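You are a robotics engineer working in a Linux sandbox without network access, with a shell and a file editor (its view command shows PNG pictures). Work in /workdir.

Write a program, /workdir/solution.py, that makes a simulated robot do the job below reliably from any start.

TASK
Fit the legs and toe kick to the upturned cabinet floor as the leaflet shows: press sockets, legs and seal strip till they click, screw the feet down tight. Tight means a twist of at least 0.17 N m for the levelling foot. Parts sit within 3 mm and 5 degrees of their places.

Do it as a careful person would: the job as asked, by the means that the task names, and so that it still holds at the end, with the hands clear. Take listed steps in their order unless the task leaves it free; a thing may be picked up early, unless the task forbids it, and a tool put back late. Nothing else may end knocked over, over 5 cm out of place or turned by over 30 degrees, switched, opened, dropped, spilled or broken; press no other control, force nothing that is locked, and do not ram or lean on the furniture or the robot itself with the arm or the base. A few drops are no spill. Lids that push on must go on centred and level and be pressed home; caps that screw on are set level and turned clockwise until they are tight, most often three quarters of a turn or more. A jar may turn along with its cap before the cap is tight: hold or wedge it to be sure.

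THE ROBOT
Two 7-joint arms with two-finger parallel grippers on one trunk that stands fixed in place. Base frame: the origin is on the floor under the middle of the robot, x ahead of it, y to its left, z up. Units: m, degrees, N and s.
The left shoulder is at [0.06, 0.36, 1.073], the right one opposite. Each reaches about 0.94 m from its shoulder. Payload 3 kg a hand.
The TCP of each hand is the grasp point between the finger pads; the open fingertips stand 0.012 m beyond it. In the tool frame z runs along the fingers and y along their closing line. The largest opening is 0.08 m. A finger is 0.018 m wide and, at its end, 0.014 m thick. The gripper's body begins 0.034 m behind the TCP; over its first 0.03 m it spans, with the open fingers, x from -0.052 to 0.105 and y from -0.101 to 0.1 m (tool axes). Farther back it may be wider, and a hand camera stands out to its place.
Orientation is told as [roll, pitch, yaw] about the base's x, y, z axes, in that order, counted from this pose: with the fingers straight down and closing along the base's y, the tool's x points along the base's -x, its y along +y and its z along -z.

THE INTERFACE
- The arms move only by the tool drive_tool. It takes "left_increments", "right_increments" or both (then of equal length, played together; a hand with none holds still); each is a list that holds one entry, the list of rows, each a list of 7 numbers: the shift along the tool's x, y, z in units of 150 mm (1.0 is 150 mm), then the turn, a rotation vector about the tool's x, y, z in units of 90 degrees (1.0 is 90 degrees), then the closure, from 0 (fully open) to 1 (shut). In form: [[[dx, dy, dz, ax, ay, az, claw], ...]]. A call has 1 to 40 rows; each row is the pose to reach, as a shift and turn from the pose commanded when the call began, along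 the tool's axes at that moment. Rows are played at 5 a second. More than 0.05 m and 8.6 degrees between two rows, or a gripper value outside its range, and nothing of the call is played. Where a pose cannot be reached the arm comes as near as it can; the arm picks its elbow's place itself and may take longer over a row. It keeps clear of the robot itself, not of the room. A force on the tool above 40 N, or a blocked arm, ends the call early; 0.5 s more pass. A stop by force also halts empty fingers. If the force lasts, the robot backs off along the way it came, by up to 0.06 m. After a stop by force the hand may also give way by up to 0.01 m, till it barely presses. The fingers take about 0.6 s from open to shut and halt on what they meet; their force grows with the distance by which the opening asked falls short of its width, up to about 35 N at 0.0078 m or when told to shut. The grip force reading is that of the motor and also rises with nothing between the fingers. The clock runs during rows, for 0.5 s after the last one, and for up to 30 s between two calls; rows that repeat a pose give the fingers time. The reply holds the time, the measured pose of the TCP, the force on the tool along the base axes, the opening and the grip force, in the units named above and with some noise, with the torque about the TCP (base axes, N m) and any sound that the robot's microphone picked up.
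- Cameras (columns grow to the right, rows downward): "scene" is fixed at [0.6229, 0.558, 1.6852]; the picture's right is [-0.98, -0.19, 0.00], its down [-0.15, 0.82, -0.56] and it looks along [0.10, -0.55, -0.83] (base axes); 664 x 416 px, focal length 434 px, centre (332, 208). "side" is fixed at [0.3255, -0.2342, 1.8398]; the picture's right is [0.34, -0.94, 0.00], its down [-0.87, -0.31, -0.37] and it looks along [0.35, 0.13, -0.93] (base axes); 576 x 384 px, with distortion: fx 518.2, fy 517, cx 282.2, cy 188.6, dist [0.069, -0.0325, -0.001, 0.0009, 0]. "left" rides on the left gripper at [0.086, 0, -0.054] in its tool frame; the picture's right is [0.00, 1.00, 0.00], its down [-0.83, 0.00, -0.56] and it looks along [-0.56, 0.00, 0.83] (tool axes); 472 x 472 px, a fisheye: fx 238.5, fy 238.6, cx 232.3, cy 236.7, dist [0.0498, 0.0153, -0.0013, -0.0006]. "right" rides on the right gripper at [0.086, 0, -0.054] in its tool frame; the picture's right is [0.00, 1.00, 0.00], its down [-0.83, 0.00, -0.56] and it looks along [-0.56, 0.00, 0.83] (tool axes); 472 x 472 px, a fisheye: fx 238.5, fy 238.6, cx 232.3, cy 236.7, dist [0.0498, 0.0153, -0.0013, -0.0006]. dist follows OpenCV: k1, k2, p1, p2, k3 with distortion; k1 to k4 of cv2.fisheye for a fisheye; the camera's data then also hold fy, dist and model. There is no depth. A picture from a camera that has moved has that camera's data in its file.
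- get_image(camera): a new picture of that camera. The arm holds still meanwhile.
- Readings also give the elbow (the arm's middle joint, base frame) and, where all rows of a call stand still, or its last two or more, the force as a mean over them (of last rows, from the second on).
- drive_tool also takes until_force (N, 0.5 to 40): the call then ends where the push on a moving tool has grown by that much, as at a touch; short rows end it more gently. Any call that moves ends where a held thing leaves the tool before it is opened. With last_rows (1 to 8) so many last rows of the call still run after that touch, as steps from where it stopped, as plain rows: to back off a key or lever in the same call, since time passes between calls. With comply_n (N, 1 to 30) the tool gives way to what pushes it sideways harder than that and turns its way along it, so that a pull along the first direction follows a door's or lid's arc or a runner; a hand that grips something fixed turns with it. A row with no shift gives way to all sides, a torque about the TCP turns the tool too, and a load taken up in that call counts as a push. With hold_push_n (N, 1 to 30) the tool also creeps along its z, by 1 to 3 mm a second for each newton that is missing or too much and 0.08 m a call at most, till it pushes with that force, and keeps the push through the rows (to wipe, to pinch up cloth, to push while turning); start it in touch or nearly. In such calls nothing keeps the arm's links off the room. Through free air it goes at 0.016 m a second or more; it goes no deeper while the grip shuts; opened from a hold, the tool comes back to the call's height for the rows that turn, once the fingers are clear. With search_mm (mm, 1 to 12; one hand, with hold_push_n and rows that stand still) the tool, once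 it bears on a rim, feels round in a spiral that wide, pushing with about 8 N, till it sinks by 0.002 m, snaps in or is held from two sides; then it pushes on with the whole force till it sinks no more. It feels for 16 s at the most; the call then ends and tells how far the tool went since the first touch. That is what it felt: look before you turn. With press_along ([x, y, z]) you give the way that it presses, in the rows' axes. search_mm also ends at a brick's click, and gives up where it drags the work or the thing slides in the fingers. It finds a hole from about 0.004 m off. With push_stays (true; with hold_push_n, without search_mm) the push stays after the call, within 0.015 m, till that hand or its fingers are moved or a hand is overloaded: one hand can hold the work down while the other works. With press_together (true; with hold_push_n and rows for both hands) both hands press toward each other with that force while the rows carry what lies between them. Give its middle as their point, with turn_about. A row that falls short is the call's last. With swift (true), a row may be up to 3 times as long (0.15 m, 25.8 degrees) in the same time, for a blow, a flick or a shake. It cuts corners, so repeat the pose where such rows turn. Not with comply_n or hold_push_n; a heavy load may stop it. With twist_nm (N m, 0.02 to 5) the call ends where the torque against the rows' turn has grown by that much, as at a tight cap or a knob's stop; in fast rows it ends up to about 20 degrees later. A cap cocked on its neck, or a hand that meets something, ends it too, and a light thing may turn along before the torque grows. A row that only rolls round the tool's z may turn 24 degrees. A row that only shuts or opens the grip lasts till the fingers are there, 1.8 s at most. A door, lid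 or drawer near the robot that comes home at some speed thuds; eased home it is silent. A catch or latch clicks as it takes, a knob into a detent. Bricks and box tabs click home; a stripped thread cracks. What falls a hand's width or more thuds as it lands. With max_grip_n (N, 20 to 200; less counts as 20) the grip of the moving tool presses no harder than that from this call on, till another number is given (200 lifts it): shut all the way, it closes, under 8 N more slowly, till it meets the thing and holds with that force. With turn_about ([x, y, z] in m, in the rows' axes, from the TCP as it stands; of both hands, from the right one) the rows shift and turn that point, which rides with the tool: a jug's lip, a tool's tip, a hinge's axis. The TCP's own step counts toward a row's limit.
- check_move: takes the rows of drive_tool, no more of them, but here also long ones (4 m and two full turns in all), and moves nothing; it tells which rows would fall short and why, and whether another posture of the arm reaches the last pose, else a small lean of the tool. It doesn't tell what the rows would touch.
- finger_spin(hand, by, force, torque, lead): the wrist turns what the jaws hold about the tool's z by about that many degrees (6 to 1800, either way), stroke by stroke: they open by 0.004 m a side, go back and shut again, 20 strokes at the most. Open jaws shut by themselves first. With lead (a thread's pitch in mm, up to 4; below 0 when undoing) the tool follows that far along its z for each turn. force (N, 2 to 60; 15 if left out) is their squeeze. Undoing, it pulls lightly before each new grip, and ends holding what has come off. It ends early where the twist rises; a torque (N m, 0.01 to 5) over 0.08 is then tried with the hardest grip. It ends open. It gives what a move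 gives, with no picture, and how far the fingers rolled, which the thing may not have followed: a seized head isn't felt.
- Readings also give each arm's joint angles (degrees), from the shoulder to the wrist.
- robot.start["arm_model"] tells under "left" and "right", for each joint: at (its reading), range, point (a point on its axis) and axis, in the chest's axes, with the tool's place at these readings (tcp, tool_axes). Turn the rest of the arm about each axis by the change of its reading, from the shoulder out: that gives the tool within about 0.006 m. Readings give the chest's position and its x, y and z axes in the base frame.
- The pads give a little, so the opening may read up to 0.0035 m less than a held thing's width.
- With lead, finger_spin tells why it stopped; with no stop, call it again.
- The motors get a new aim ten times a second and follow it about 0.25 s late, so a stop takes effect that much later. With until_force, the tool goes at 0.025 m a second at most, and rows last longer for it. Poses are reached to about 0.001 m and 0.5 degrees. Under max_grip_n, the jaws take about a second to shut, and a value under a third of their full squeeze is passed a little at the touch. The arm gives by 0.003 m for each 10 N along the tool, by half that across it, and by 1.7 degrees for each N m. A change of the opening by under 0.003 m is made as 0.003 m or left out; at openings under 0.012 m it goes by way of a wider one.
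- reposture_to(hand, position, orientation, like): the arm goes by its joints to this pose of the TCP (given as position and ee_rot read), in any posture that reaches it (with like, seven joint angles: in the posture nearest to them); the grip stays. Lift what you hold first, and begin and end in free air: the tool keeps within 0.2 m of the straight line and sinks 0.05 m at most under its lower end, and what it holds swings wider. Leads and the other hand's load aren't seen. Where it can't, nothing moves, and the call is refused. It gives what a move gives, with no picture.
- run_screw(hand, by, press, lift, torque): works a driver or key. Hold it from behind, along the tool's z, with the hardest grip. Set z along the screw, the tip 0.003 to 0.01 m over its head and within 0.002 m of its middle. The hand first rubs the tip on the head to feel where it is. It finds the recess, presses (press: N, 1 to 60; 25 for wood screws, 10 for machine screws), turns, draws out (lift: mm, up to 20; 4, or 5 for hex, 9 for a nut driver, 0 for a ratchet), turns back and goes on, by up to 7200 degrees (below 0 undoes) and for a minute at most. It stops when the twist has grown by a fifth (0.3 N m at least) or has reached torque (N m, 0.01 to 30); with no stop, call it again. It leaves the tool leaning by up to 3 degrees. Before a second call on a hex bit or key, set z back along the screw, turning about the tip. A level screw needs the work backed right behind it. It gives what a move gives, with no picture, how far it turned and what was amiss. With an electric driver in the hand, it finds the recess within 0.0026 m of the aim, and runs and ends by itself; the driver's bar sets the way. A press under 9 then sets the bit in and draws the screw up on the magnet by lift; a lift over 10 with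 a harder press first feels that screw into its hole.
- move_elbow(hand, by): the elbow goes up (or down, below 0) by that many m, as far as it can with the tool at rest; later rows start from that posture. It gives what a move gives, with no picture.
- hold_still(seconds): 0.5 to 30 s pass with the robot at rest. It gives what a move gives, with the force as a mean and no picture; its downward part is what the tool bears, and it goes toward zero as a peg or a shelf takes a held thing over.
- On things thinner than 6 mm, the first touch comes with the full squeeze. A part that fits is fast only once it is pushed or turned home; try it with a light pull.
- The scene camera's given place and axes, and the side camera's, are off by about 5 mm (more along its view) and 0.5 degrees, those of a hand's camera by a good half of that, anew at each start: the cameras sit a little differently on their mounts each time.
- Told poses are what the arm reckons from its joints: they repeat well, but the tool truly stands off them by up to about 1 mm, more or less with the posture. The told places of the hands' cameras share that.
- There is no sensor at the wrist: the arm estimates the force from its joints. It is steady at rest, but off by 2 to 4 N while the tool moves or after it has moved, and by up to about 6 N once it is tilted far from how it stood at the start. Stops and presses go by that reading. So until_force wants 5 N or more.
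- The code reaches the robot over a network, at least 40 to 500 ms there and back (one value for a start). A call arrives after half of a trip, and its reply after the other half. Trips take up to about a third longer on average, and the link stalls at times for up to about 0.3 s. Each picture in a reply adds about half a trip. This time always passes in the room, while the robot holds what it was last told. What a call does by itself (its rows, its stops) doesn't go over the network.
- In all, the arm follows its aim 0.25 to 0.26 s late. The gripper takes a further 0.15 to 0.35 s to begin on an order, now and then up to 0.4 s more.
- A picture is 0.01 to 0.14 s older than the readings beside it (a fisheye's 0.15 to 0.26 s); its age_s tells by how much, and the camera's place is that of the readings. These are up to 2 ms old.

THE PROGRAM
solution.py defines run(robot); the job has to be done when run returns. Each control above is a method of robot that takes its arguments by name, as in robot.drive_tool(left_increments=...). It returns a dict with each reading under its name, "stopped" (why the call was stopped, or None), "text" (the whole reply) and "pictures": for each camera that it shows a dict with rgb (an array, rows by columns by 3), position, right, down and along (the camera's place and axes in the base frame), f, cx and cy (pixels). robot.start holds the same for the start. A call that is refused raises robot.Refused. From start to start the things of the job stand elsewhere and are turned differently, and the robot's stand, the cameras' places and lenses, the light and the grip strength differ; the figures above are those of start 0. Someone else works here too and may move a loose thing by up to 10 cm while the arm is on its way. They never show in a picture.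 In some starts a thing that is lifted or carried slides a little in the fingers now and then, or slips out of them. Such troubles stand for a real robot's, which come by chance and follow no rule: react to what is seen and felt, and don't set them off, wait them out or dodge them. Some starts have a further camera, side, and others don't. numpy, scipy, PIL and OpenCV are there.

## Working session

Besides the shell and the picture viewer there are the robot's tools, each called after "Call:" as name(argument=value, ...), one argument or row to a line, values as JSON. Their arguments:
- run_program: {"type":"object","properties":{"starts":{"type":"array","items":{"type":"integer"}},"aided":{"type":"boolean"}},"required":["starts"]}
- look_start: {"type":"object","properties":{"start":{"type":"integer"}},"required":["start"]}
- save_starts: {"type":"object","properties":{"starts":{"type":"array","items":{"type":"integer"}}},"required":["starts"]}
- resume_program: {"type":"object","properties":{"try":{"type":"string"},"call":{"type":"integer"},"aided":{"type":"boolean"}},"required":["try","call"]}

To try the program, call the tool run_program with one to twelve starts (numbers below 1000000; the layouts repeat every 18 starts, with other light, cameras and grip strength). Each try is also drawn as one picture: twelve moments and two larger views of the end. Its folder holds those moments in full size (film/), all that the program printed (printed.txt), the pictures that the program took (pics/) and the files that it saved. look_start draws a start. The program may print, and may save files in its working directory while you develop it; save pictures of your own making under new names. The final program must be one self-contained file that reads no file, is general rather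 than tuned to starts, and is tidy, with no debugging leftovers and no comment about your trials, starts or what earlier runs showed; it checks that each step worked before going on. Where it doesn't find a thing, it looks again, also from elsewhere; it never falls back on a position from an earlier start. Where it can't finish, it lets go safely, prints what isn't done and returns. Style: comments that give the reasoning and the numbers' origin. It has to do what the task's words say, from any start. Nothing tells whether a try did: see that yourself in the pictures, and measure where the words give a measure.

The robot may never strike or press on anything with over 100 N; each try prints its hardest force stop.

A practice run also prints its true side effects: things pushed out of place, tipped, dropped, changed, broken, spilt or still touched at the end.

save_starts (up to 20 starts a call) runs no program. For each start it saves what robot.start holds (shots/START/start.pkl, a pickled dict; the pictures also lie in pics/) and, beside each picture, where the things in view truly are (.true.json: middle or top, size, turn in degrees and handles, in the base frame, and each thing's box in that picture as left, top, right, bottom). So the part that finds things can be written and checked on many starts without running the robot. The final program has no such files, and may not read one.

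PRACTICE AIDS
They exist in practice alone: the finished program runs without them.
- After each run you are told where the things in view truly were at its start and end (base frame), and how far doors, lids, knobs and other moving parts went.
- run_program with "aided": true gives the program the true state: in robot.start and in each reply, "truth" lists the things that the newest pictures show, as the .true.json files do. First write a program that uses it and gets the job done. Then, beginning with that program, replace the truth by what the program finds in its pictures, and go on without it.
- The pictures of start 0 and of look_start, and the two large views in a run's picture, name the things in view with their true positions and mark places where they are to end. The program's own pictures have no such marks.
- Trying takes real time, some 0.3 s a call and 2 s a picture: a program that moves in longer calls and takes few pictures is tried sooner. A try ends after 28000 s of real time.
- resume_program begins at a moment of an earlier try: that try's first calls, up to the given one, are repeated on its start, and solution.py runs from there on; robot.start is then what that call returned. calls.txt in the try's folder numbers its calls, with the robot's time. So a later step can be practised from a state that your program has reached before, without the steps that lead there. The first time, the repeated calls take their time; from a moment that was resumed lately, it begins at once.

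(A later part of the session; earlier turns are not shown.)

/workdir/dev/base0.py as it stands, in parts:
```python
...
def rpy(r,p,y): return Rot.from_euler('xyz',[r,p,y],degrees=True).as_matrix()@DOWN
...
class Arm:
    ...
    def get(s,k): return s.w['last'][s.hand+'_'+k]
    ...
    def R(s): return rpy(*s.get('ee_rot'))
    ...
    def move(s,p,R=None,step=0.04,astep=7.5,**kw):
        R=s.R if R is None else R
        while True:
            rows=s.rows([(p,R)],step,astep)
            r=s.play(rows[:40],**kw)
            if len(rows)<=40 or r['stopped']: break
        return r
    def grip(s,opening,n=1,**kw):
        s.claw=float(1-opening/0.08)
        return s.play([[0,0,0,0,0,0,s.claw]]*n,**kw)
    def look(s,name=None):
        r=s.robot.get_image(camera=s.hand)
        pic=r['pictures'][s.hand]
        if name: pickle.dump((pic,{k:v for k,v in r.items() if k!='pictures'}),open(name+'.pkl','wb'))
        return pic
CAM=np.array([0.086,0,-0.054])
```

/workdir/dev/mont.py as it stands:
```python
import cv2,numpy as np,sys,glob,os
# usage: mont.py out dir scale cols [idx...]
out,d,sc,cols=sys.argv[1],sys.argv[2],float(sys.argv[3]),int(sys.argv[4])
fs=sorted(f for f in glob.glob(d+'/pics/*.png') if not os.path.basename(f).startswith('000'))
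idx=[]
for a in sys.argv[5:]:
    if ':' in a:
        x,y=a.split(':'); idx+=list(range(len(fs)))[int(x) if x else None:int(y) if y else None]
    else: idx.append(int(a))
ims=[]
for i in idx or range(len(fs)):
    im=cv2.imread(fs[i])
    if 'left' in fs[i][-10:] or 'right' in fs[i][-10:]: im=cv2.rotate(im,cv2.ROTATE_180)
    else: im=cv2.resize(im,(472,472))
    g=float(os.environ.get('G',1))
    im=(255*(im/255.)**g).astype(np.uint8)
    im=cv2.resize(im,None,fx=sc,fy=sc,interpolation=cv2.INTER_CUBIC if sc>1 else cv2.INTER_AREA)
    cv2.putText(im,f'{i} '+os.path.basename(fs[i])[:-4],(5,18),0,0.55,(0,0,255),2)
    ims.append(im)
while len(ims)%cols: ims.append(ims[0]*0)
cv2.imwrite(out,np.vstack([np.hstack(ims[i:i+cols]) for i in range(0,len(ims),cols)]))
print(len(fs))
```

View /workdir/v/a.png

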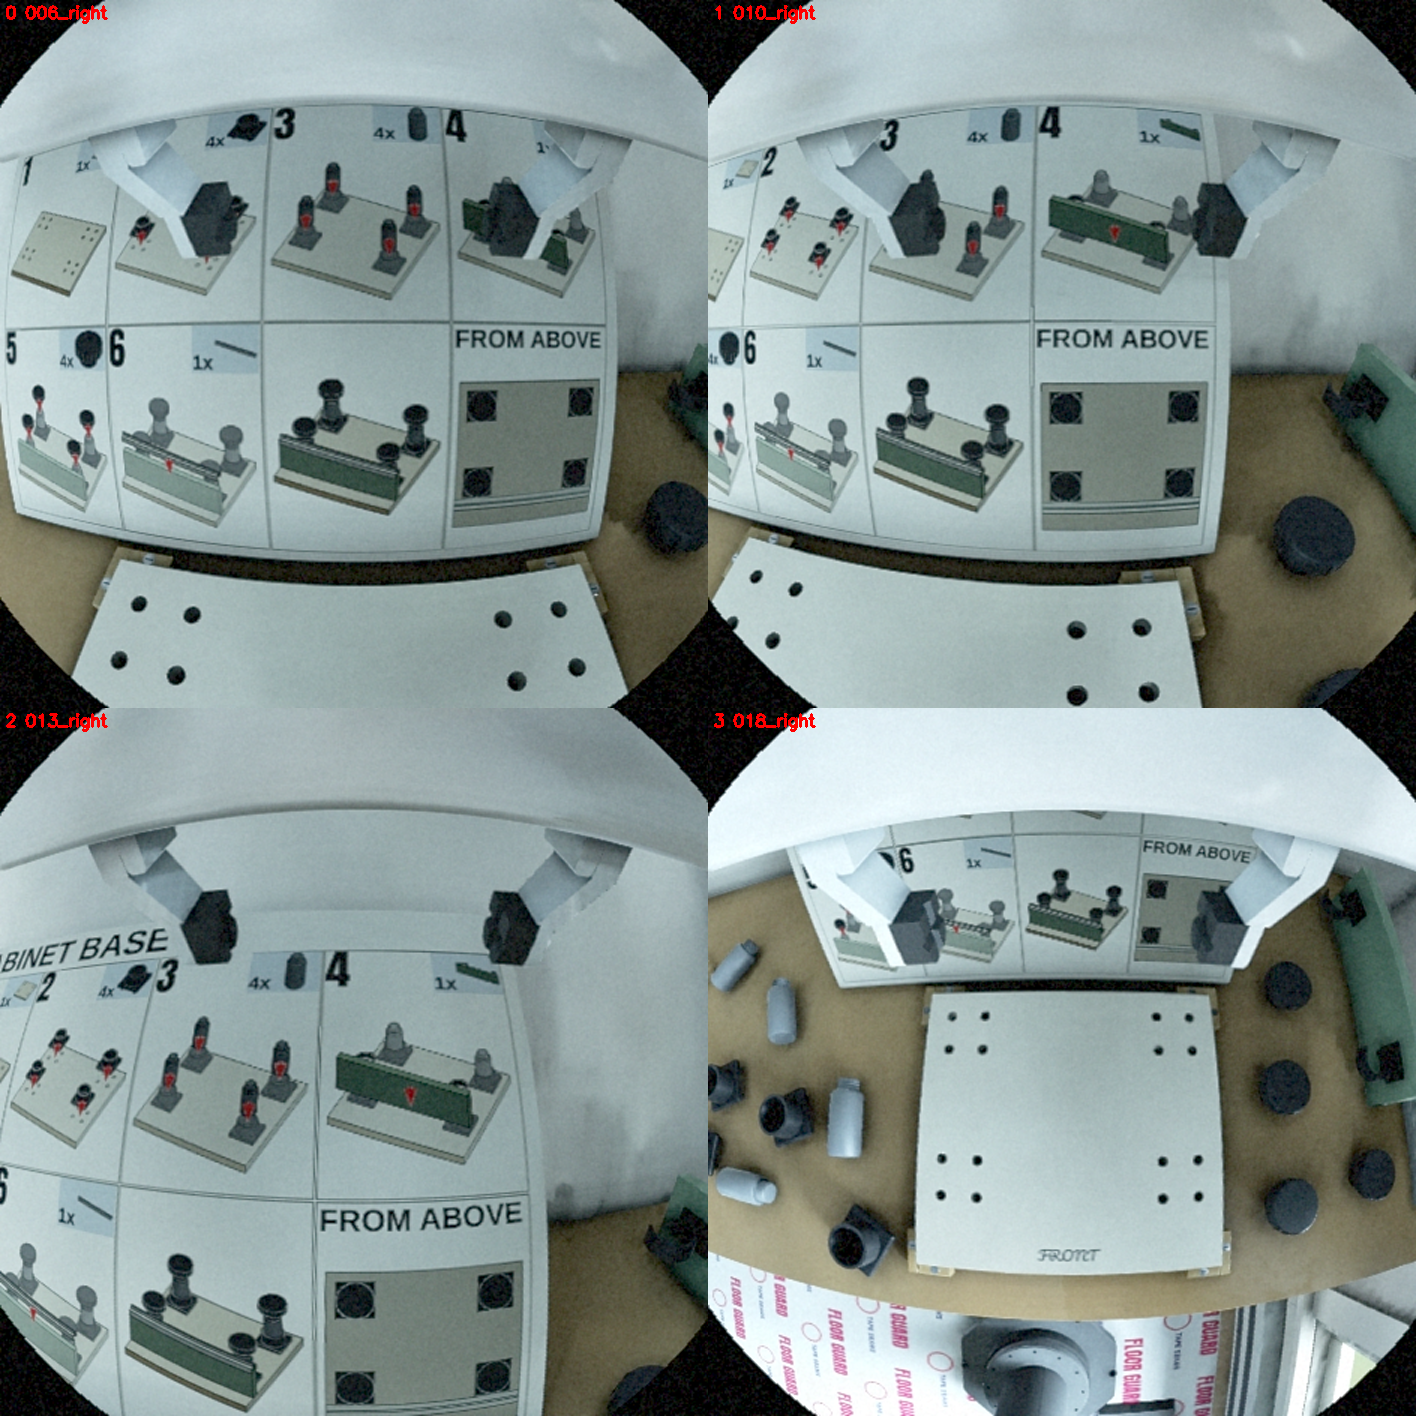

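View /workdir/v/b.png

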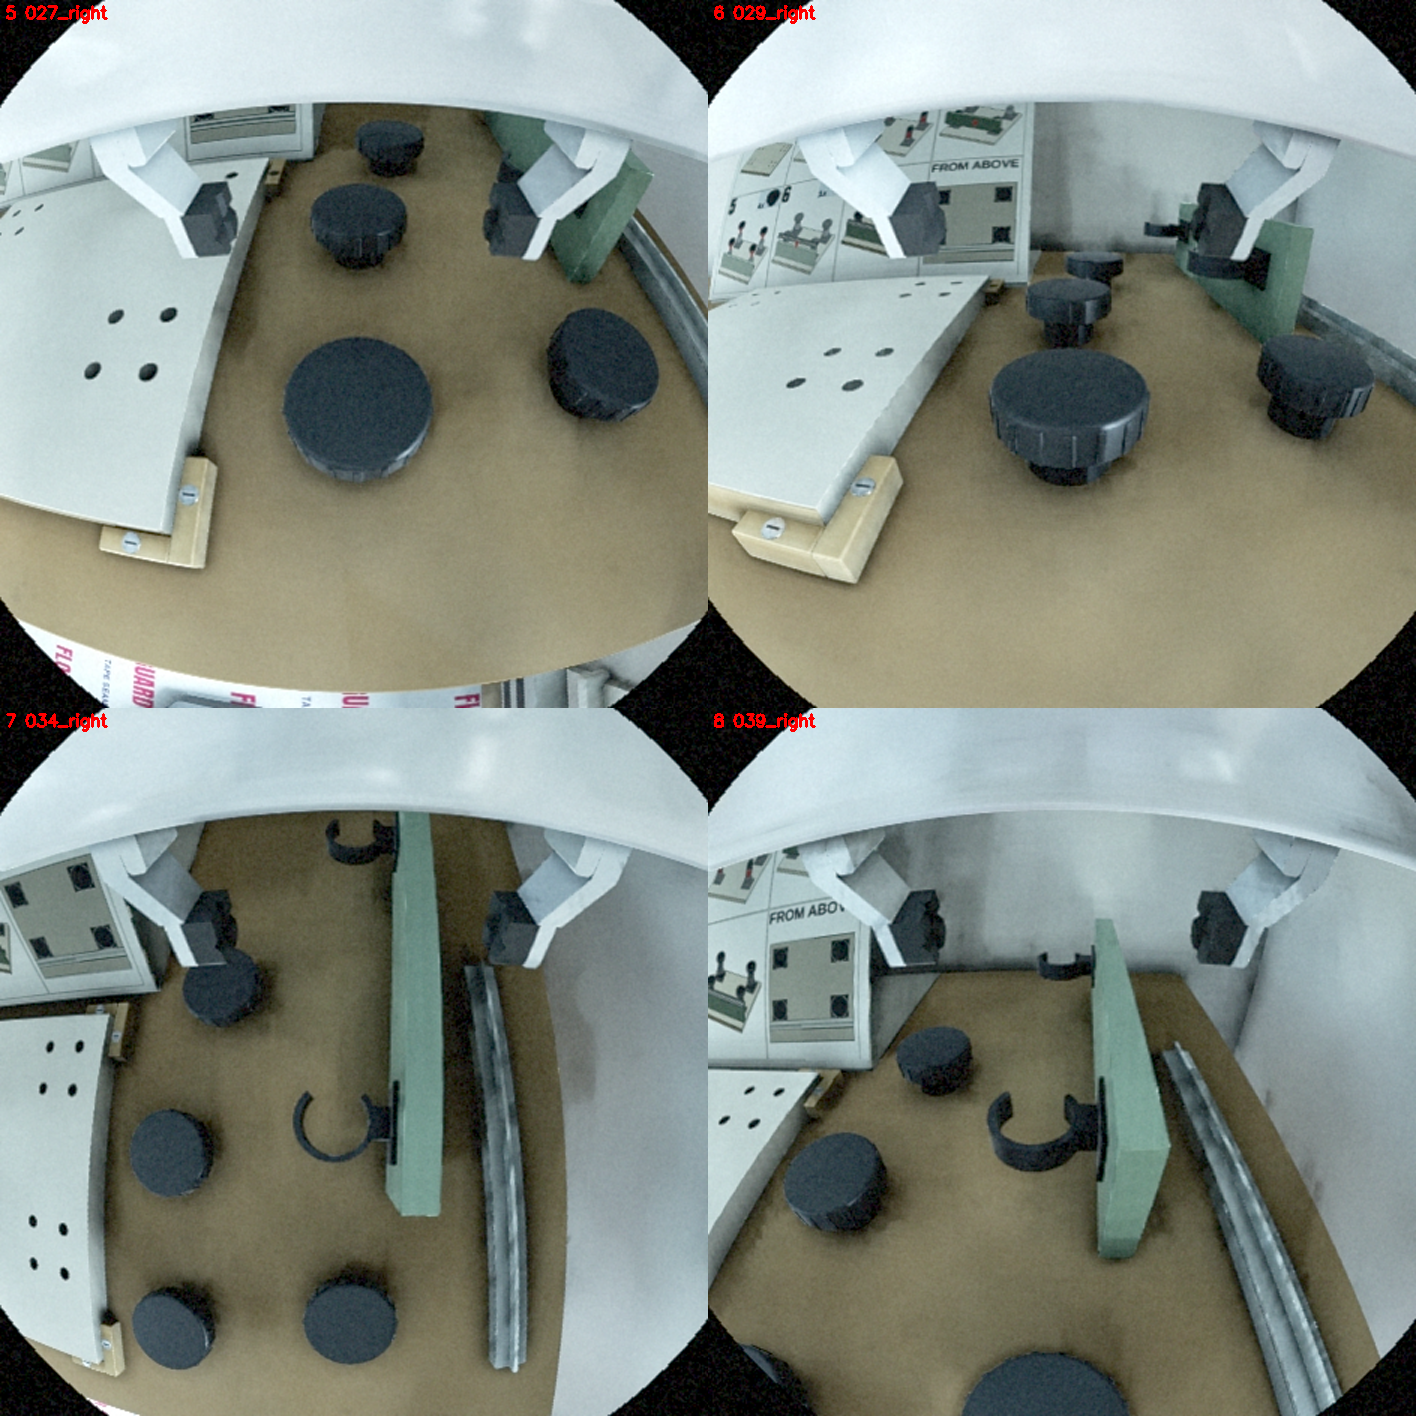

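View /workdir/v/c.png

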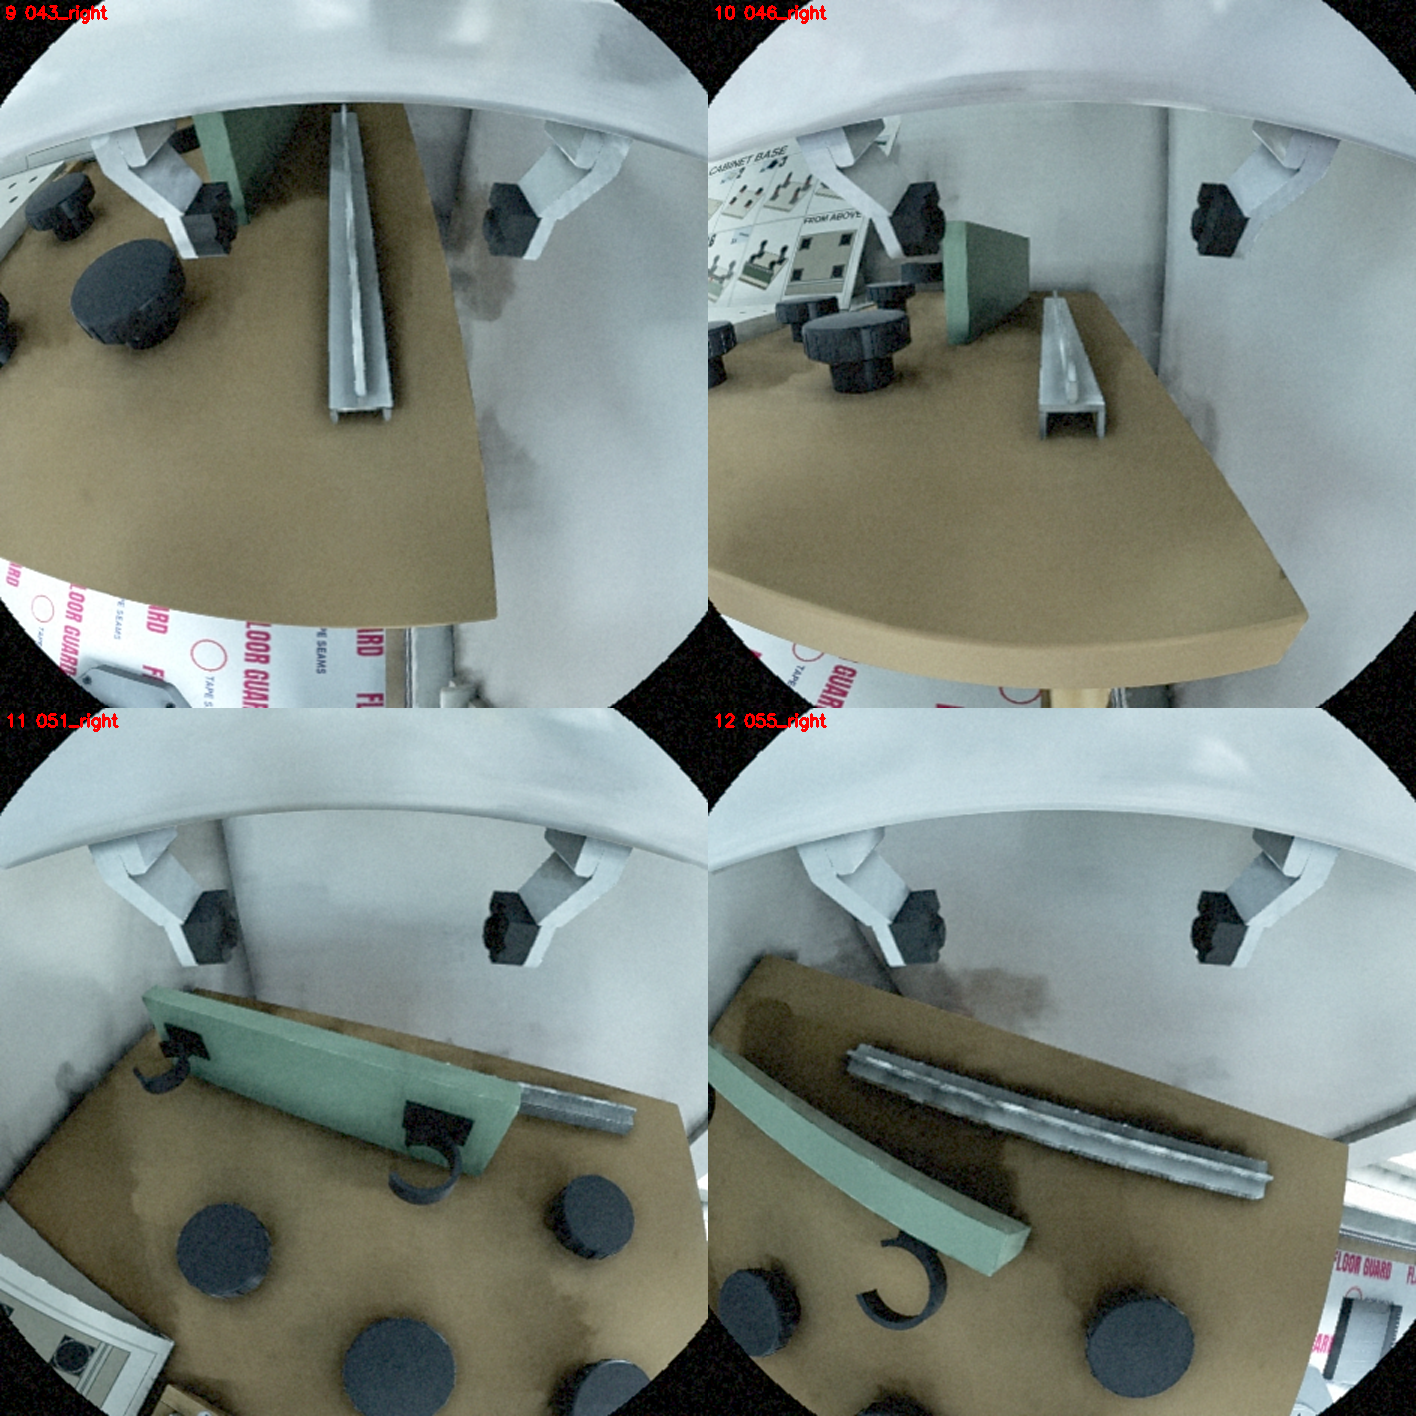

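View /workdir/v/d.png

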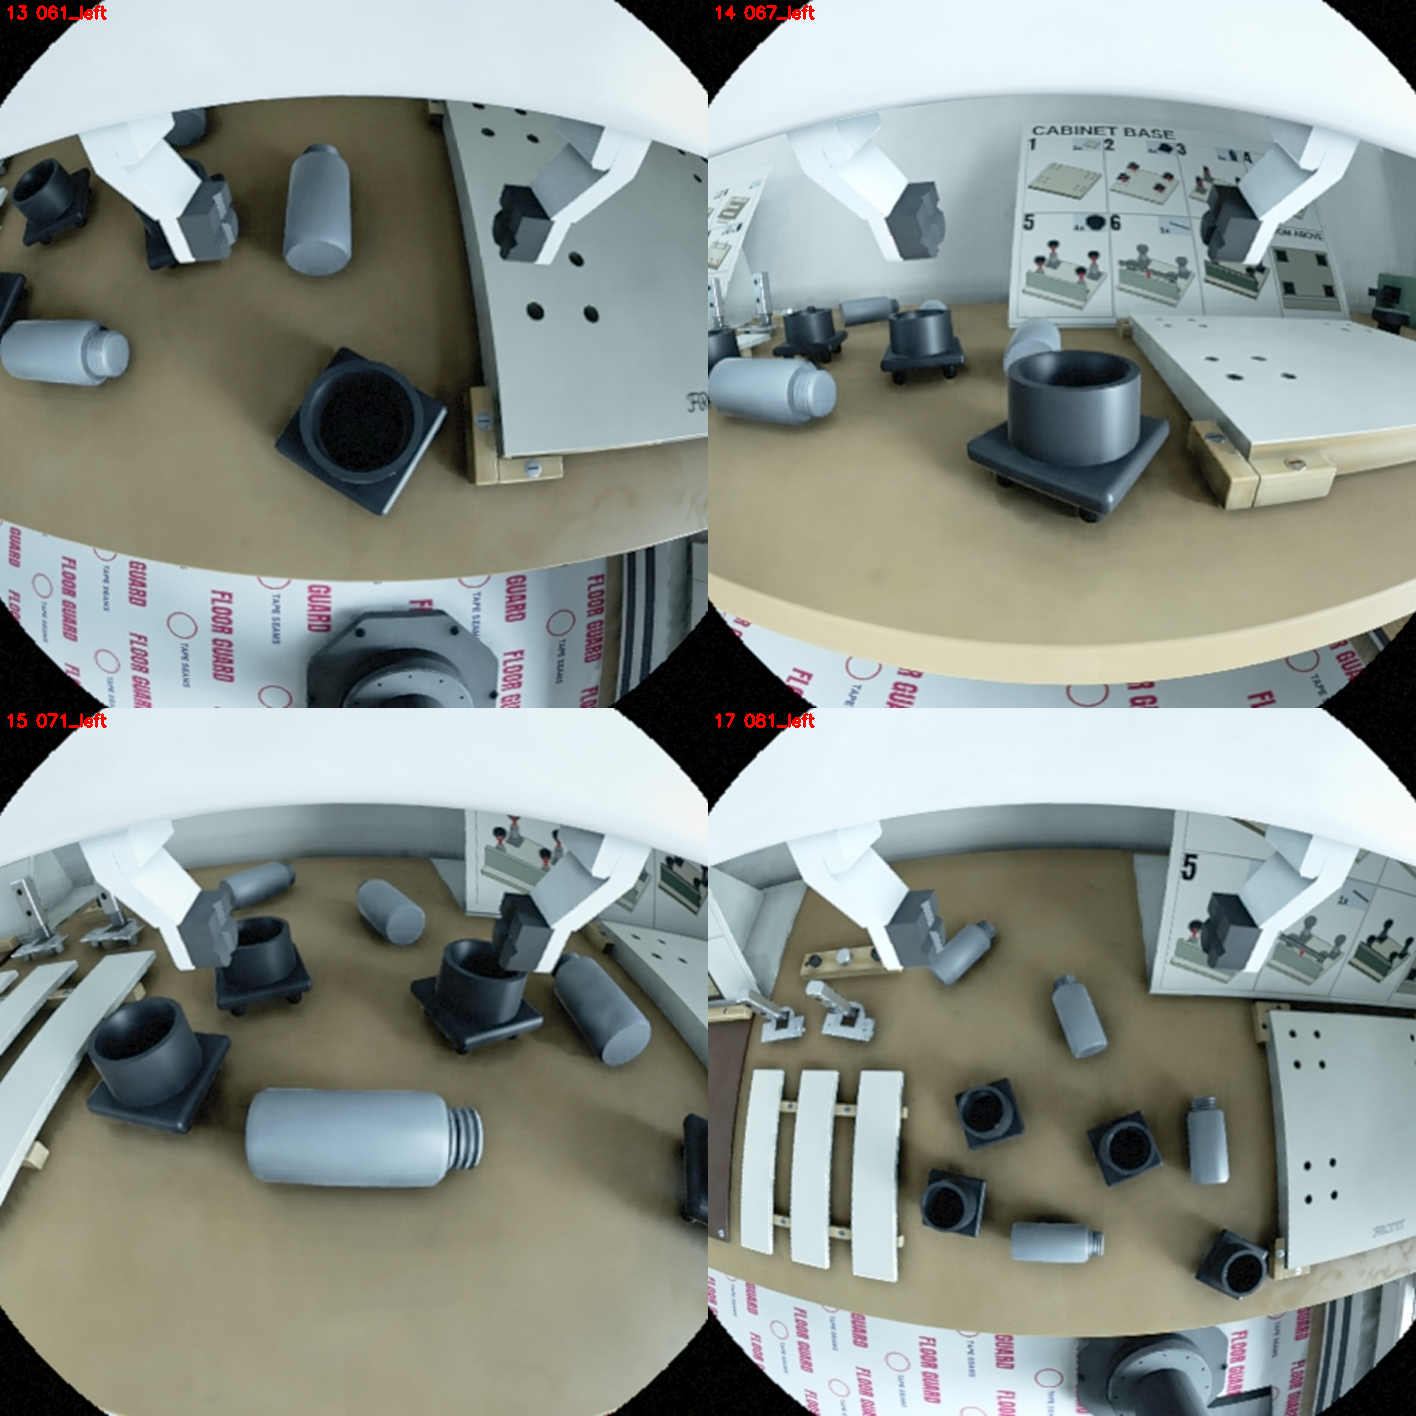

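```bash
cd /workdir; cat > dev/e3.py <<'E'
def mv(A,p,R,n=2):
    for i in range(n):
        r=A.move(p,R)
        e=np.array(p)-A.p; a=np.degrees(Rot.from_matrix(R@A.R.T).as_rotvec())
        print(A.hand,i,(e*1000).round(1),a.round(2),r['stopped'],A.get('force'),A.get('wrist_torque'),A.get('joint angles') if i==0 else '')
def view(A,target,d,R,name=None):
    al=R@np.array([-0.30,0,0.954])
    c=np.array(target)-al*d
    mv(A,c-R@CAM,R)
    pic=A.look(name)
def run(robot):
    w={'last':robot.start}
    L=Arm(robot,'left',w); Rr=Arm(robot,'right',w)
    L.move([0.45,0.35,1.05],rpy(0,0,0))
    T=[0.70,-0.085,0.738]
    for k,(d,r,p,y) in enumerate([(0.3,0,10,0),(0.2,0,0,0),(0.22,0,0,-70),(0.22,0,0,70),(0.22,0,0,130),(0.2,0,-20,20),(0.2,15,0,0)]):
        view(Rr,T,d,rpy(r,p,y),f'cal_r{k}')
    Rr.move([0.45,-0.4,1.05],rpy(0,0,0))
    for k,(d,r,p,y) in enumerate([(0.25,0,-5,0),(0.2,0,-10,-30),(0.22,0,0,-90),(0.22,-15,0,50),(0.22,0,0,-140),(0.2,-15,-15,0)]):
        view(L,T,d,rpy(r,p,y),f'cal_l{k}')
    L.move([0.55,0.2,1.0],rpy(0,0,0))
    # look at the right hand with the left camera
    mv(Rr,[0.55,-0.15,1.0],rpy(0,0,0))
    mv(L,[0.55,0.07,1.05],rpy(0,-45,-90))
    L.look('hand0')
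    mv(Rr,[0.55,-0.15,1.0],rpy(0,0,90))
    L.look('hand1')
    mv(Rr,[0.55,-0.15,1.0],rpy(0,0,-90))
    L.look('hand2')
    Rr.grip(0.032,3)
    L.look('hand3');Rr.look('hand4')
E
cat dev/base0.py dev/e3.py > solution.py
```

```text
(no output)
```

Call:
run_program(
  starts=[0],
)

```text
start 0: the program ran to its end; ended at 76 s after 56 calls; force stops 0; side effects: none; picture: runs/004_start0/film.png
truly, at the start (base frame, m): toe kick board middle [0.692, -0.389, 0.76], turned 180.0 degrees; leg socket middle [0.612, 0.118, 0.74], turned 137.0 degrees; leg socket middle [0.781, 0.343, 0.74], turned -28.0 degrees; leg socket middle [0.708, 0.124, 0.74], turned 65.0 degrees; leg socket middle [0.925, 0.328, 0.74], turned -129.0 degrees; cabinet leg middle [0.706, 0.285, 0.736], turned -97.0 degrees; cabinet leg middle [0.811, 0.249, 0.736], turned 162.0 degrees; cabinet leg middle [0.917, 0.25, 0.736], turned 176.0 degrees; cabinet leg middle [0.606, 0.234, 0.736], turned 99.0 degrees; levelling foot middle [0.583, -0.266, 0.736], turned -176.0 degrees; levelling foot middle [0.652, -0.294, 0.736], turned -93.0 degrees; levelling foot middle [0.784, -0.295, 0.736], turned 34.0 degrees; levelling foot middle [0.891, -0.347, 0.736], turned -23.0 degrees; floor seal strip middle [0.7, -0.488, 0.73], turned 171.0 degrees; cabinet floor panel middle [0.688, -0.085, 0.729], turned -90.0 degrees
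truly, at the end (base frame, m): toe kick board middle [0.692, -0.389, 0.76], turned 180.0 degrees; leg socket middle [0.612, 0.118, 0.74], turned 137.0 degrees; leg socket middle [0.781, 0.343, 0.74], turned -28.0 degrees; leg socket middle [0.708, 0.124, 0.74], turned 65.0 degrees; leg socket middle [0.925, 0.328, 0.74], turned -129.0 degrees; cabinet leg middle [0.706, 0.285, 0.736], turned -97.0 degrees; cabinet leg middle [0.811, 0.249, 0.736], turned 162.0 degrees; cabinet leg middle [0.917, 0.25, 0.736], turned 176.0 degrees; cabinet leg middle [0.606, 0.234, 0.736], turned 99.0 degrees; levelling foot middle [0.583, -0.266, 0.736], turned -176.0 degrees; levelling foot middle [0.652, -0.294, 0.736], turned -93.0 degrees; levelling foot middle [0.784, -0.295, 0.736], turned 34.0 degrees; levelling foot middle [0.891, -0.347, 0.736], turned -23.0 degrees; floor seal strip middle [0.7, -0.488, 0.73], turned 171.0 degrees; cabinet floor panel middle [0.688, -0.085, 0.729], turned -90.0 degrees; cabinet leg leaflet middle [0.934, -0.025, 0.853], turned -90.0 degrees
.1, -8.6, 15.4, 10.0]
right 1 [0.2 0.4 0. ] [ 0.07 -0.19 -0.2 ] None [1.2, 0.2, 0.9] [-0.13, 0.1, 0.22] 
right 0 [ 0.9  0.5 -0.9] [-0.3 -0.1  0. ] None [-1.3, 1.8, -0.7] [-0.3, -0.21, 0.01] [6.8, 40.0, 12.4, 93.0, 9.8, 43.8, 9.2]
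right 1 [-1.  -0.4  0.4] [ 0.3  0.1 -0.1] None [0.0, 1.3, -2.4] [-0.27, -0.14, 0.1] 
left 0 [ 1.2 -0.3 -0.3] [-0.2  -0.   -0.32] None [-0.6, -0.3, 0.2] [-0.02, 0.0, 0.07] [35.6, 48.7, 0.1, 67.6, -3.6, 59.8, 37.6]
left 1 [-0.3  0.  -0.2] [-0.1   0.    0.29] None [-1.1, -1.1, 0.1] [-0.03, -0.24, 0.1] 
left 0 [ 0.3 -0.4  0.4] [ 0.29 -0.28  0.07] None [-1.1, 1.0, -0.5] [-0.19, -0.08, 0.01] [30.2, 50.1, 6.4, 74.3, -7.3, 46.0, 8.5]
left 1 [-0.4 -0.  -0.7] [ 0.15  0.26 -0.  ] None [-1.2, 0.8, -0.5] [-0.09, -0.16, 0.1] 
left 0 [ 0.3 -0.3  1.6] [-0.3  0.   0.2] None [-1.8, -0.7, -0.2] [0.02, -0.29, 0.0] [27.9, 61.3, 16.3, 50.3, -15.5, 70.3, -48.9]
left 1 [-0.3  0.5 -1. ] [ 0.2  0.2 -0. ] None [-1.6, -0.7, 0.3] [-0.03, -0.13, -0.1] 
left 0 [ 0.4 -0.2 -0.2] [ 0.24 -0.33 -0.3 ] None [-1.2, -0.5, 0.4] [-0.01, -0.24, 0.26] [38.3, 39.6, -6.2, 92.9, 10.6, 33.3, 76.2]
left 1 [ 0.5 -0.   0.8] [-0.44  0.1  -0.2 ] None [-1.6, -0.2, 0.6] [-0.1, -0.16, 0.32] 
left 0 [  2.2 -32.8   3. ] [ -9.95   9.82 104.58] None [-0.8, 0.9, 0.2] [-0.3, -0.24, 0.14] [83.8, 89.2, -89.4, 79.9, 89.7, 77.4, 118.8]
left 1 [  2.1 -33.7   3.2] [ -9.95   9.82 104.58] None [-0.8, 0.6, 0.1] [-0.29, -0.26, 0.15] 
left 0 [0.  0.5 0.6] [-0.29 -0.4   0.42] None [-1.9, 0.8, 0.2] [-0.29, -0.11, 0.13] [83.9, 80.6, -78.3, 88.0, 96.9, 65.8, -9.8]
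left 1 [ 0.4 -0.5 -0.3] [ 0.19  0.3  -0.15] None [-2.2, 1.3, -0.1] [-0.3, -0.26, 0.18] 
right 0 [ 0.4 -0.6  0.9] [ 0.1 -0.1  0.3] None [-2.0, -0.2, -1.7] [-0.19, -0.46, 0.15] [2.1, 2.7, 21.3, 126.7, -1.4, 51.0, 24.6]
right 1 [-0.2  0.4 -0.5] [ 0.  -0.1 -0.2] None [-2.0, 1.0, -2.0] [-0.32, -0.39, 0.03] 
left 0 [-0.4 -0.3  0.1] [-0.2   0.21 -0.11] None [-2.6, 0.0, -1.4] [-0.44, -0.17, 0.5] [102.9, 46.4, -97.4, 125.6, 91.5, 88.8, -116.5]
left 1 [-0.4 -0.5  0. ] [ 0.3  -0.21 -0.19] None [-3.1, -0.2, -1.1] [-0.35, -0.24, 0.52] 
right 0 [ 0.4 -0.5 -0.4] [ 0.3 -0.  -0. ] None [-0.5, 0.1, -1.8] [-0.14, -0.18, 0.09] [0.7, 2.5, 22.8, 126.8, -1.6, 51.0, -65.5]
right 1 [-0.3  0.2  0.2] [-0.2 -0.1  0.2] None [-1.9, 0.7, -1.6] [-0.23, -0.32, 0.13] 
right 0 [-0.6  0.   0. ] [ 0.2  0.  -0.2] None [-1.1, 2.0, 0.3] [-0.32, -0.39, 0.08] [5.8, 2.5, 17.5, 126.7, -1.2, 51.0, 113.9]
right 1 [-0.1  0.3  0.7] [-0.3  0.2  0.1] None [-2.2, 1.5, -0.2] [-0.28, -0.35, 0.1]
```

```bash
cd /workdir; ls runs/004_start0; head -22 runs/004_start0/printed.txt; G=0.7 python3 dev/mont.py v/a.png runs/004_start0 1.5 2 13 14 15 17; python3 dev/mont.py v/b.png runs/004_start0 0.7 4 0:12
```

```text
cal_l0.pkl
cal_l1.pkl
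cal_l2.pkl
cal_l3.pkl
cal_l4.pkl
cal_l5.pkl
cal_r0.pkl
cal_r1.pkl
cal_r2.pkl
cal_r3.pkl
cal_r4.pkl
cal_r5.pkl
cal_r6.pkl
calls.txt
film
film.png
hand0.pkl
hand1.pkl
hand2.pkl
hand3.pkl
hand4.pkl
pics
printed.txt
solution.py
right 0 [-0.3 -0.2 -0.3] [ 0.2   0.2  -0.03] None [-2.6, 2.1, -1.3] [-0.4, -0.33, 0.14] [15.5, 47.1, 9.5, 61.7, -3.5, 80.8, 23.4]
right 1 [ 0.5  0.1 -0. ] [-0.3  -0.3  -0.05] None [-2.9, 1.9, -1.4] [-0.21, -0.35, 0.12] 
right 0 [-0.7  0.  -0.5] [ 0.1 -0.1 -0. ] None [-0.3, 1.0, -0.9] [-0.29, -0.18, 0.27] [16.4, 43.6, 7.7, 83.4, -6.7, 53.6, 26.0]
right 1 [-0.1  0.3  1.2] [0.  0.4 0. ] None [-0.9, 1.6, -1.8] [-0.34, -0.14, 0.3] 
right 0 [ 0.  -0.2 -0.6] [ 0.03 -0.09  0.  ] None [-0.7, -0.2, -1.0] [0.05, -0.13, 0.02] [25.9, 37.1, -5.1, 91.4, 3.9, 51.7, 89.4]
right 1 [ 0.1 -0.3  0.6] [ 0.03 -0.09  0.1 ] None [0.1, -0.4, 0.6] [0.03, -0.06, 0.11] 
right 0 [ 0.4  0.2 -0.6] [-0.07 -0.19 -0.1 ] None [-1.6, -0.1, 1.7] [-0.17, -0.28, 0.16] [8.8, 41.4, 19.6, 86.6, -15.7, 54.8, -37.1]
right 1 [-0.4 -0.2 -0. ] [-0.09  0.35  0.  ] None [-1.2, 0.8, 0.3] [-0.25, -0.26, 0.27] 
right 0 [-0.1  0.7 -0.3] [-0.15 -0.13 -0.2 ] None [-1.8, 0.4, -1.1] [-0.04, -0.26, 0.15] [-0.3, 40.6, 30.4, 92.1, -23.8, 53.9, -91.9]
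right 1 [ 0.3 -0.6 -0. ] [ 0.2  -0.09  0.4 ] None [-0.5, 0.9, -2.6] [-0.14, -0.17, 0.15] 
right 0 [-0.5 -0.2  0.4] [-0.1   0.28 -0.1 ] None [2.8, 0.3, 0.7] [-0.21, 0.17, 0.23] [19.8, 30.4, 3.1, 114.1, -8.6, 15.4, 10.0]
right 1 [0.2 0.4 0. ] [ 0.07 -0.19 -0.2 ] None [1.2, 0.2, 0.9] [-0.13, 0.1, 0.22] 
right 0 [ 0.9  0.5 -0.9] [-0.3 -0.1  0. ] None [-1.3, 1.8, -0.7] [-0.3, -0.21, 0.01] [6.8, 40.0, 12.4, 93.0, 9.8, 43.8, 9.2]
right 1 [-1.  -0.4  0.4] [ 0.3  0.1 -0.1] None [0.0, 1.3, -2.4] [-0.27, -0.14, 0.1] 
left 0 [ 1.2 -0.3 -0.3] [-0.2  -0.   -0.32] None [-0.6, -0.3, 0.2] [-0.02, 0.0, 0.07] [35.6, 48.7, 0.1, 67.6, -3.6, 59.8, 37.6]
left 1 [-0.3  0.  -0.2] [-0.1   0.    0.29] None [-1.1, -1.1, 0.1] [-0.03, -0.24, 0.1] 
left 0 [ 0.3 -0.4  0.4] [ 0.29 -0.28  0.07] None [-1.1, 1.0, -0.5] [-0.19, -0.08, 0.01] [30.2, 50.1, 6.4, 74.3, -7.3, 46.0, 8.5]
left 1 [-0.4 -0.  -0.7] [ 0.15  0.26 -0.  ] None [-1.2, 0.8, -0.5] [-0.09, -0.16, 0.1] 
left 0 [ 0.3 -0.3  1.6] [-0.3  0.   0.2] None [-1.8, -0.7, -0.2] [0.02, -0.29, 0.0] [27.9, 61.3, 16.3, 50.3, -15.5, 70.3, -48.9]
left 1 [-0.3  0.5 -1. ] [ 0.2  0.2 -0. ] None [-1.6, -0.7, 0.3] [-0.03, -0.13, -0.1] 
left 0 [ 0.4 -0.2 -0.2] [ 0.24 -0.33 -0.3 ] None [-1.2, -0.5, 0.4] [-0.01, -0.24, 0.26] [38.3, 39.6, -6.2, 92.9, 10.6, 33.3, 76.2]
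left 1 [ 0.5 -0.   0.8] [-0.44  0.1  -0.2 ] None [-1.6, -0.2, 0.6] [-0.1, -0.16, 0.32] 
18
18
```

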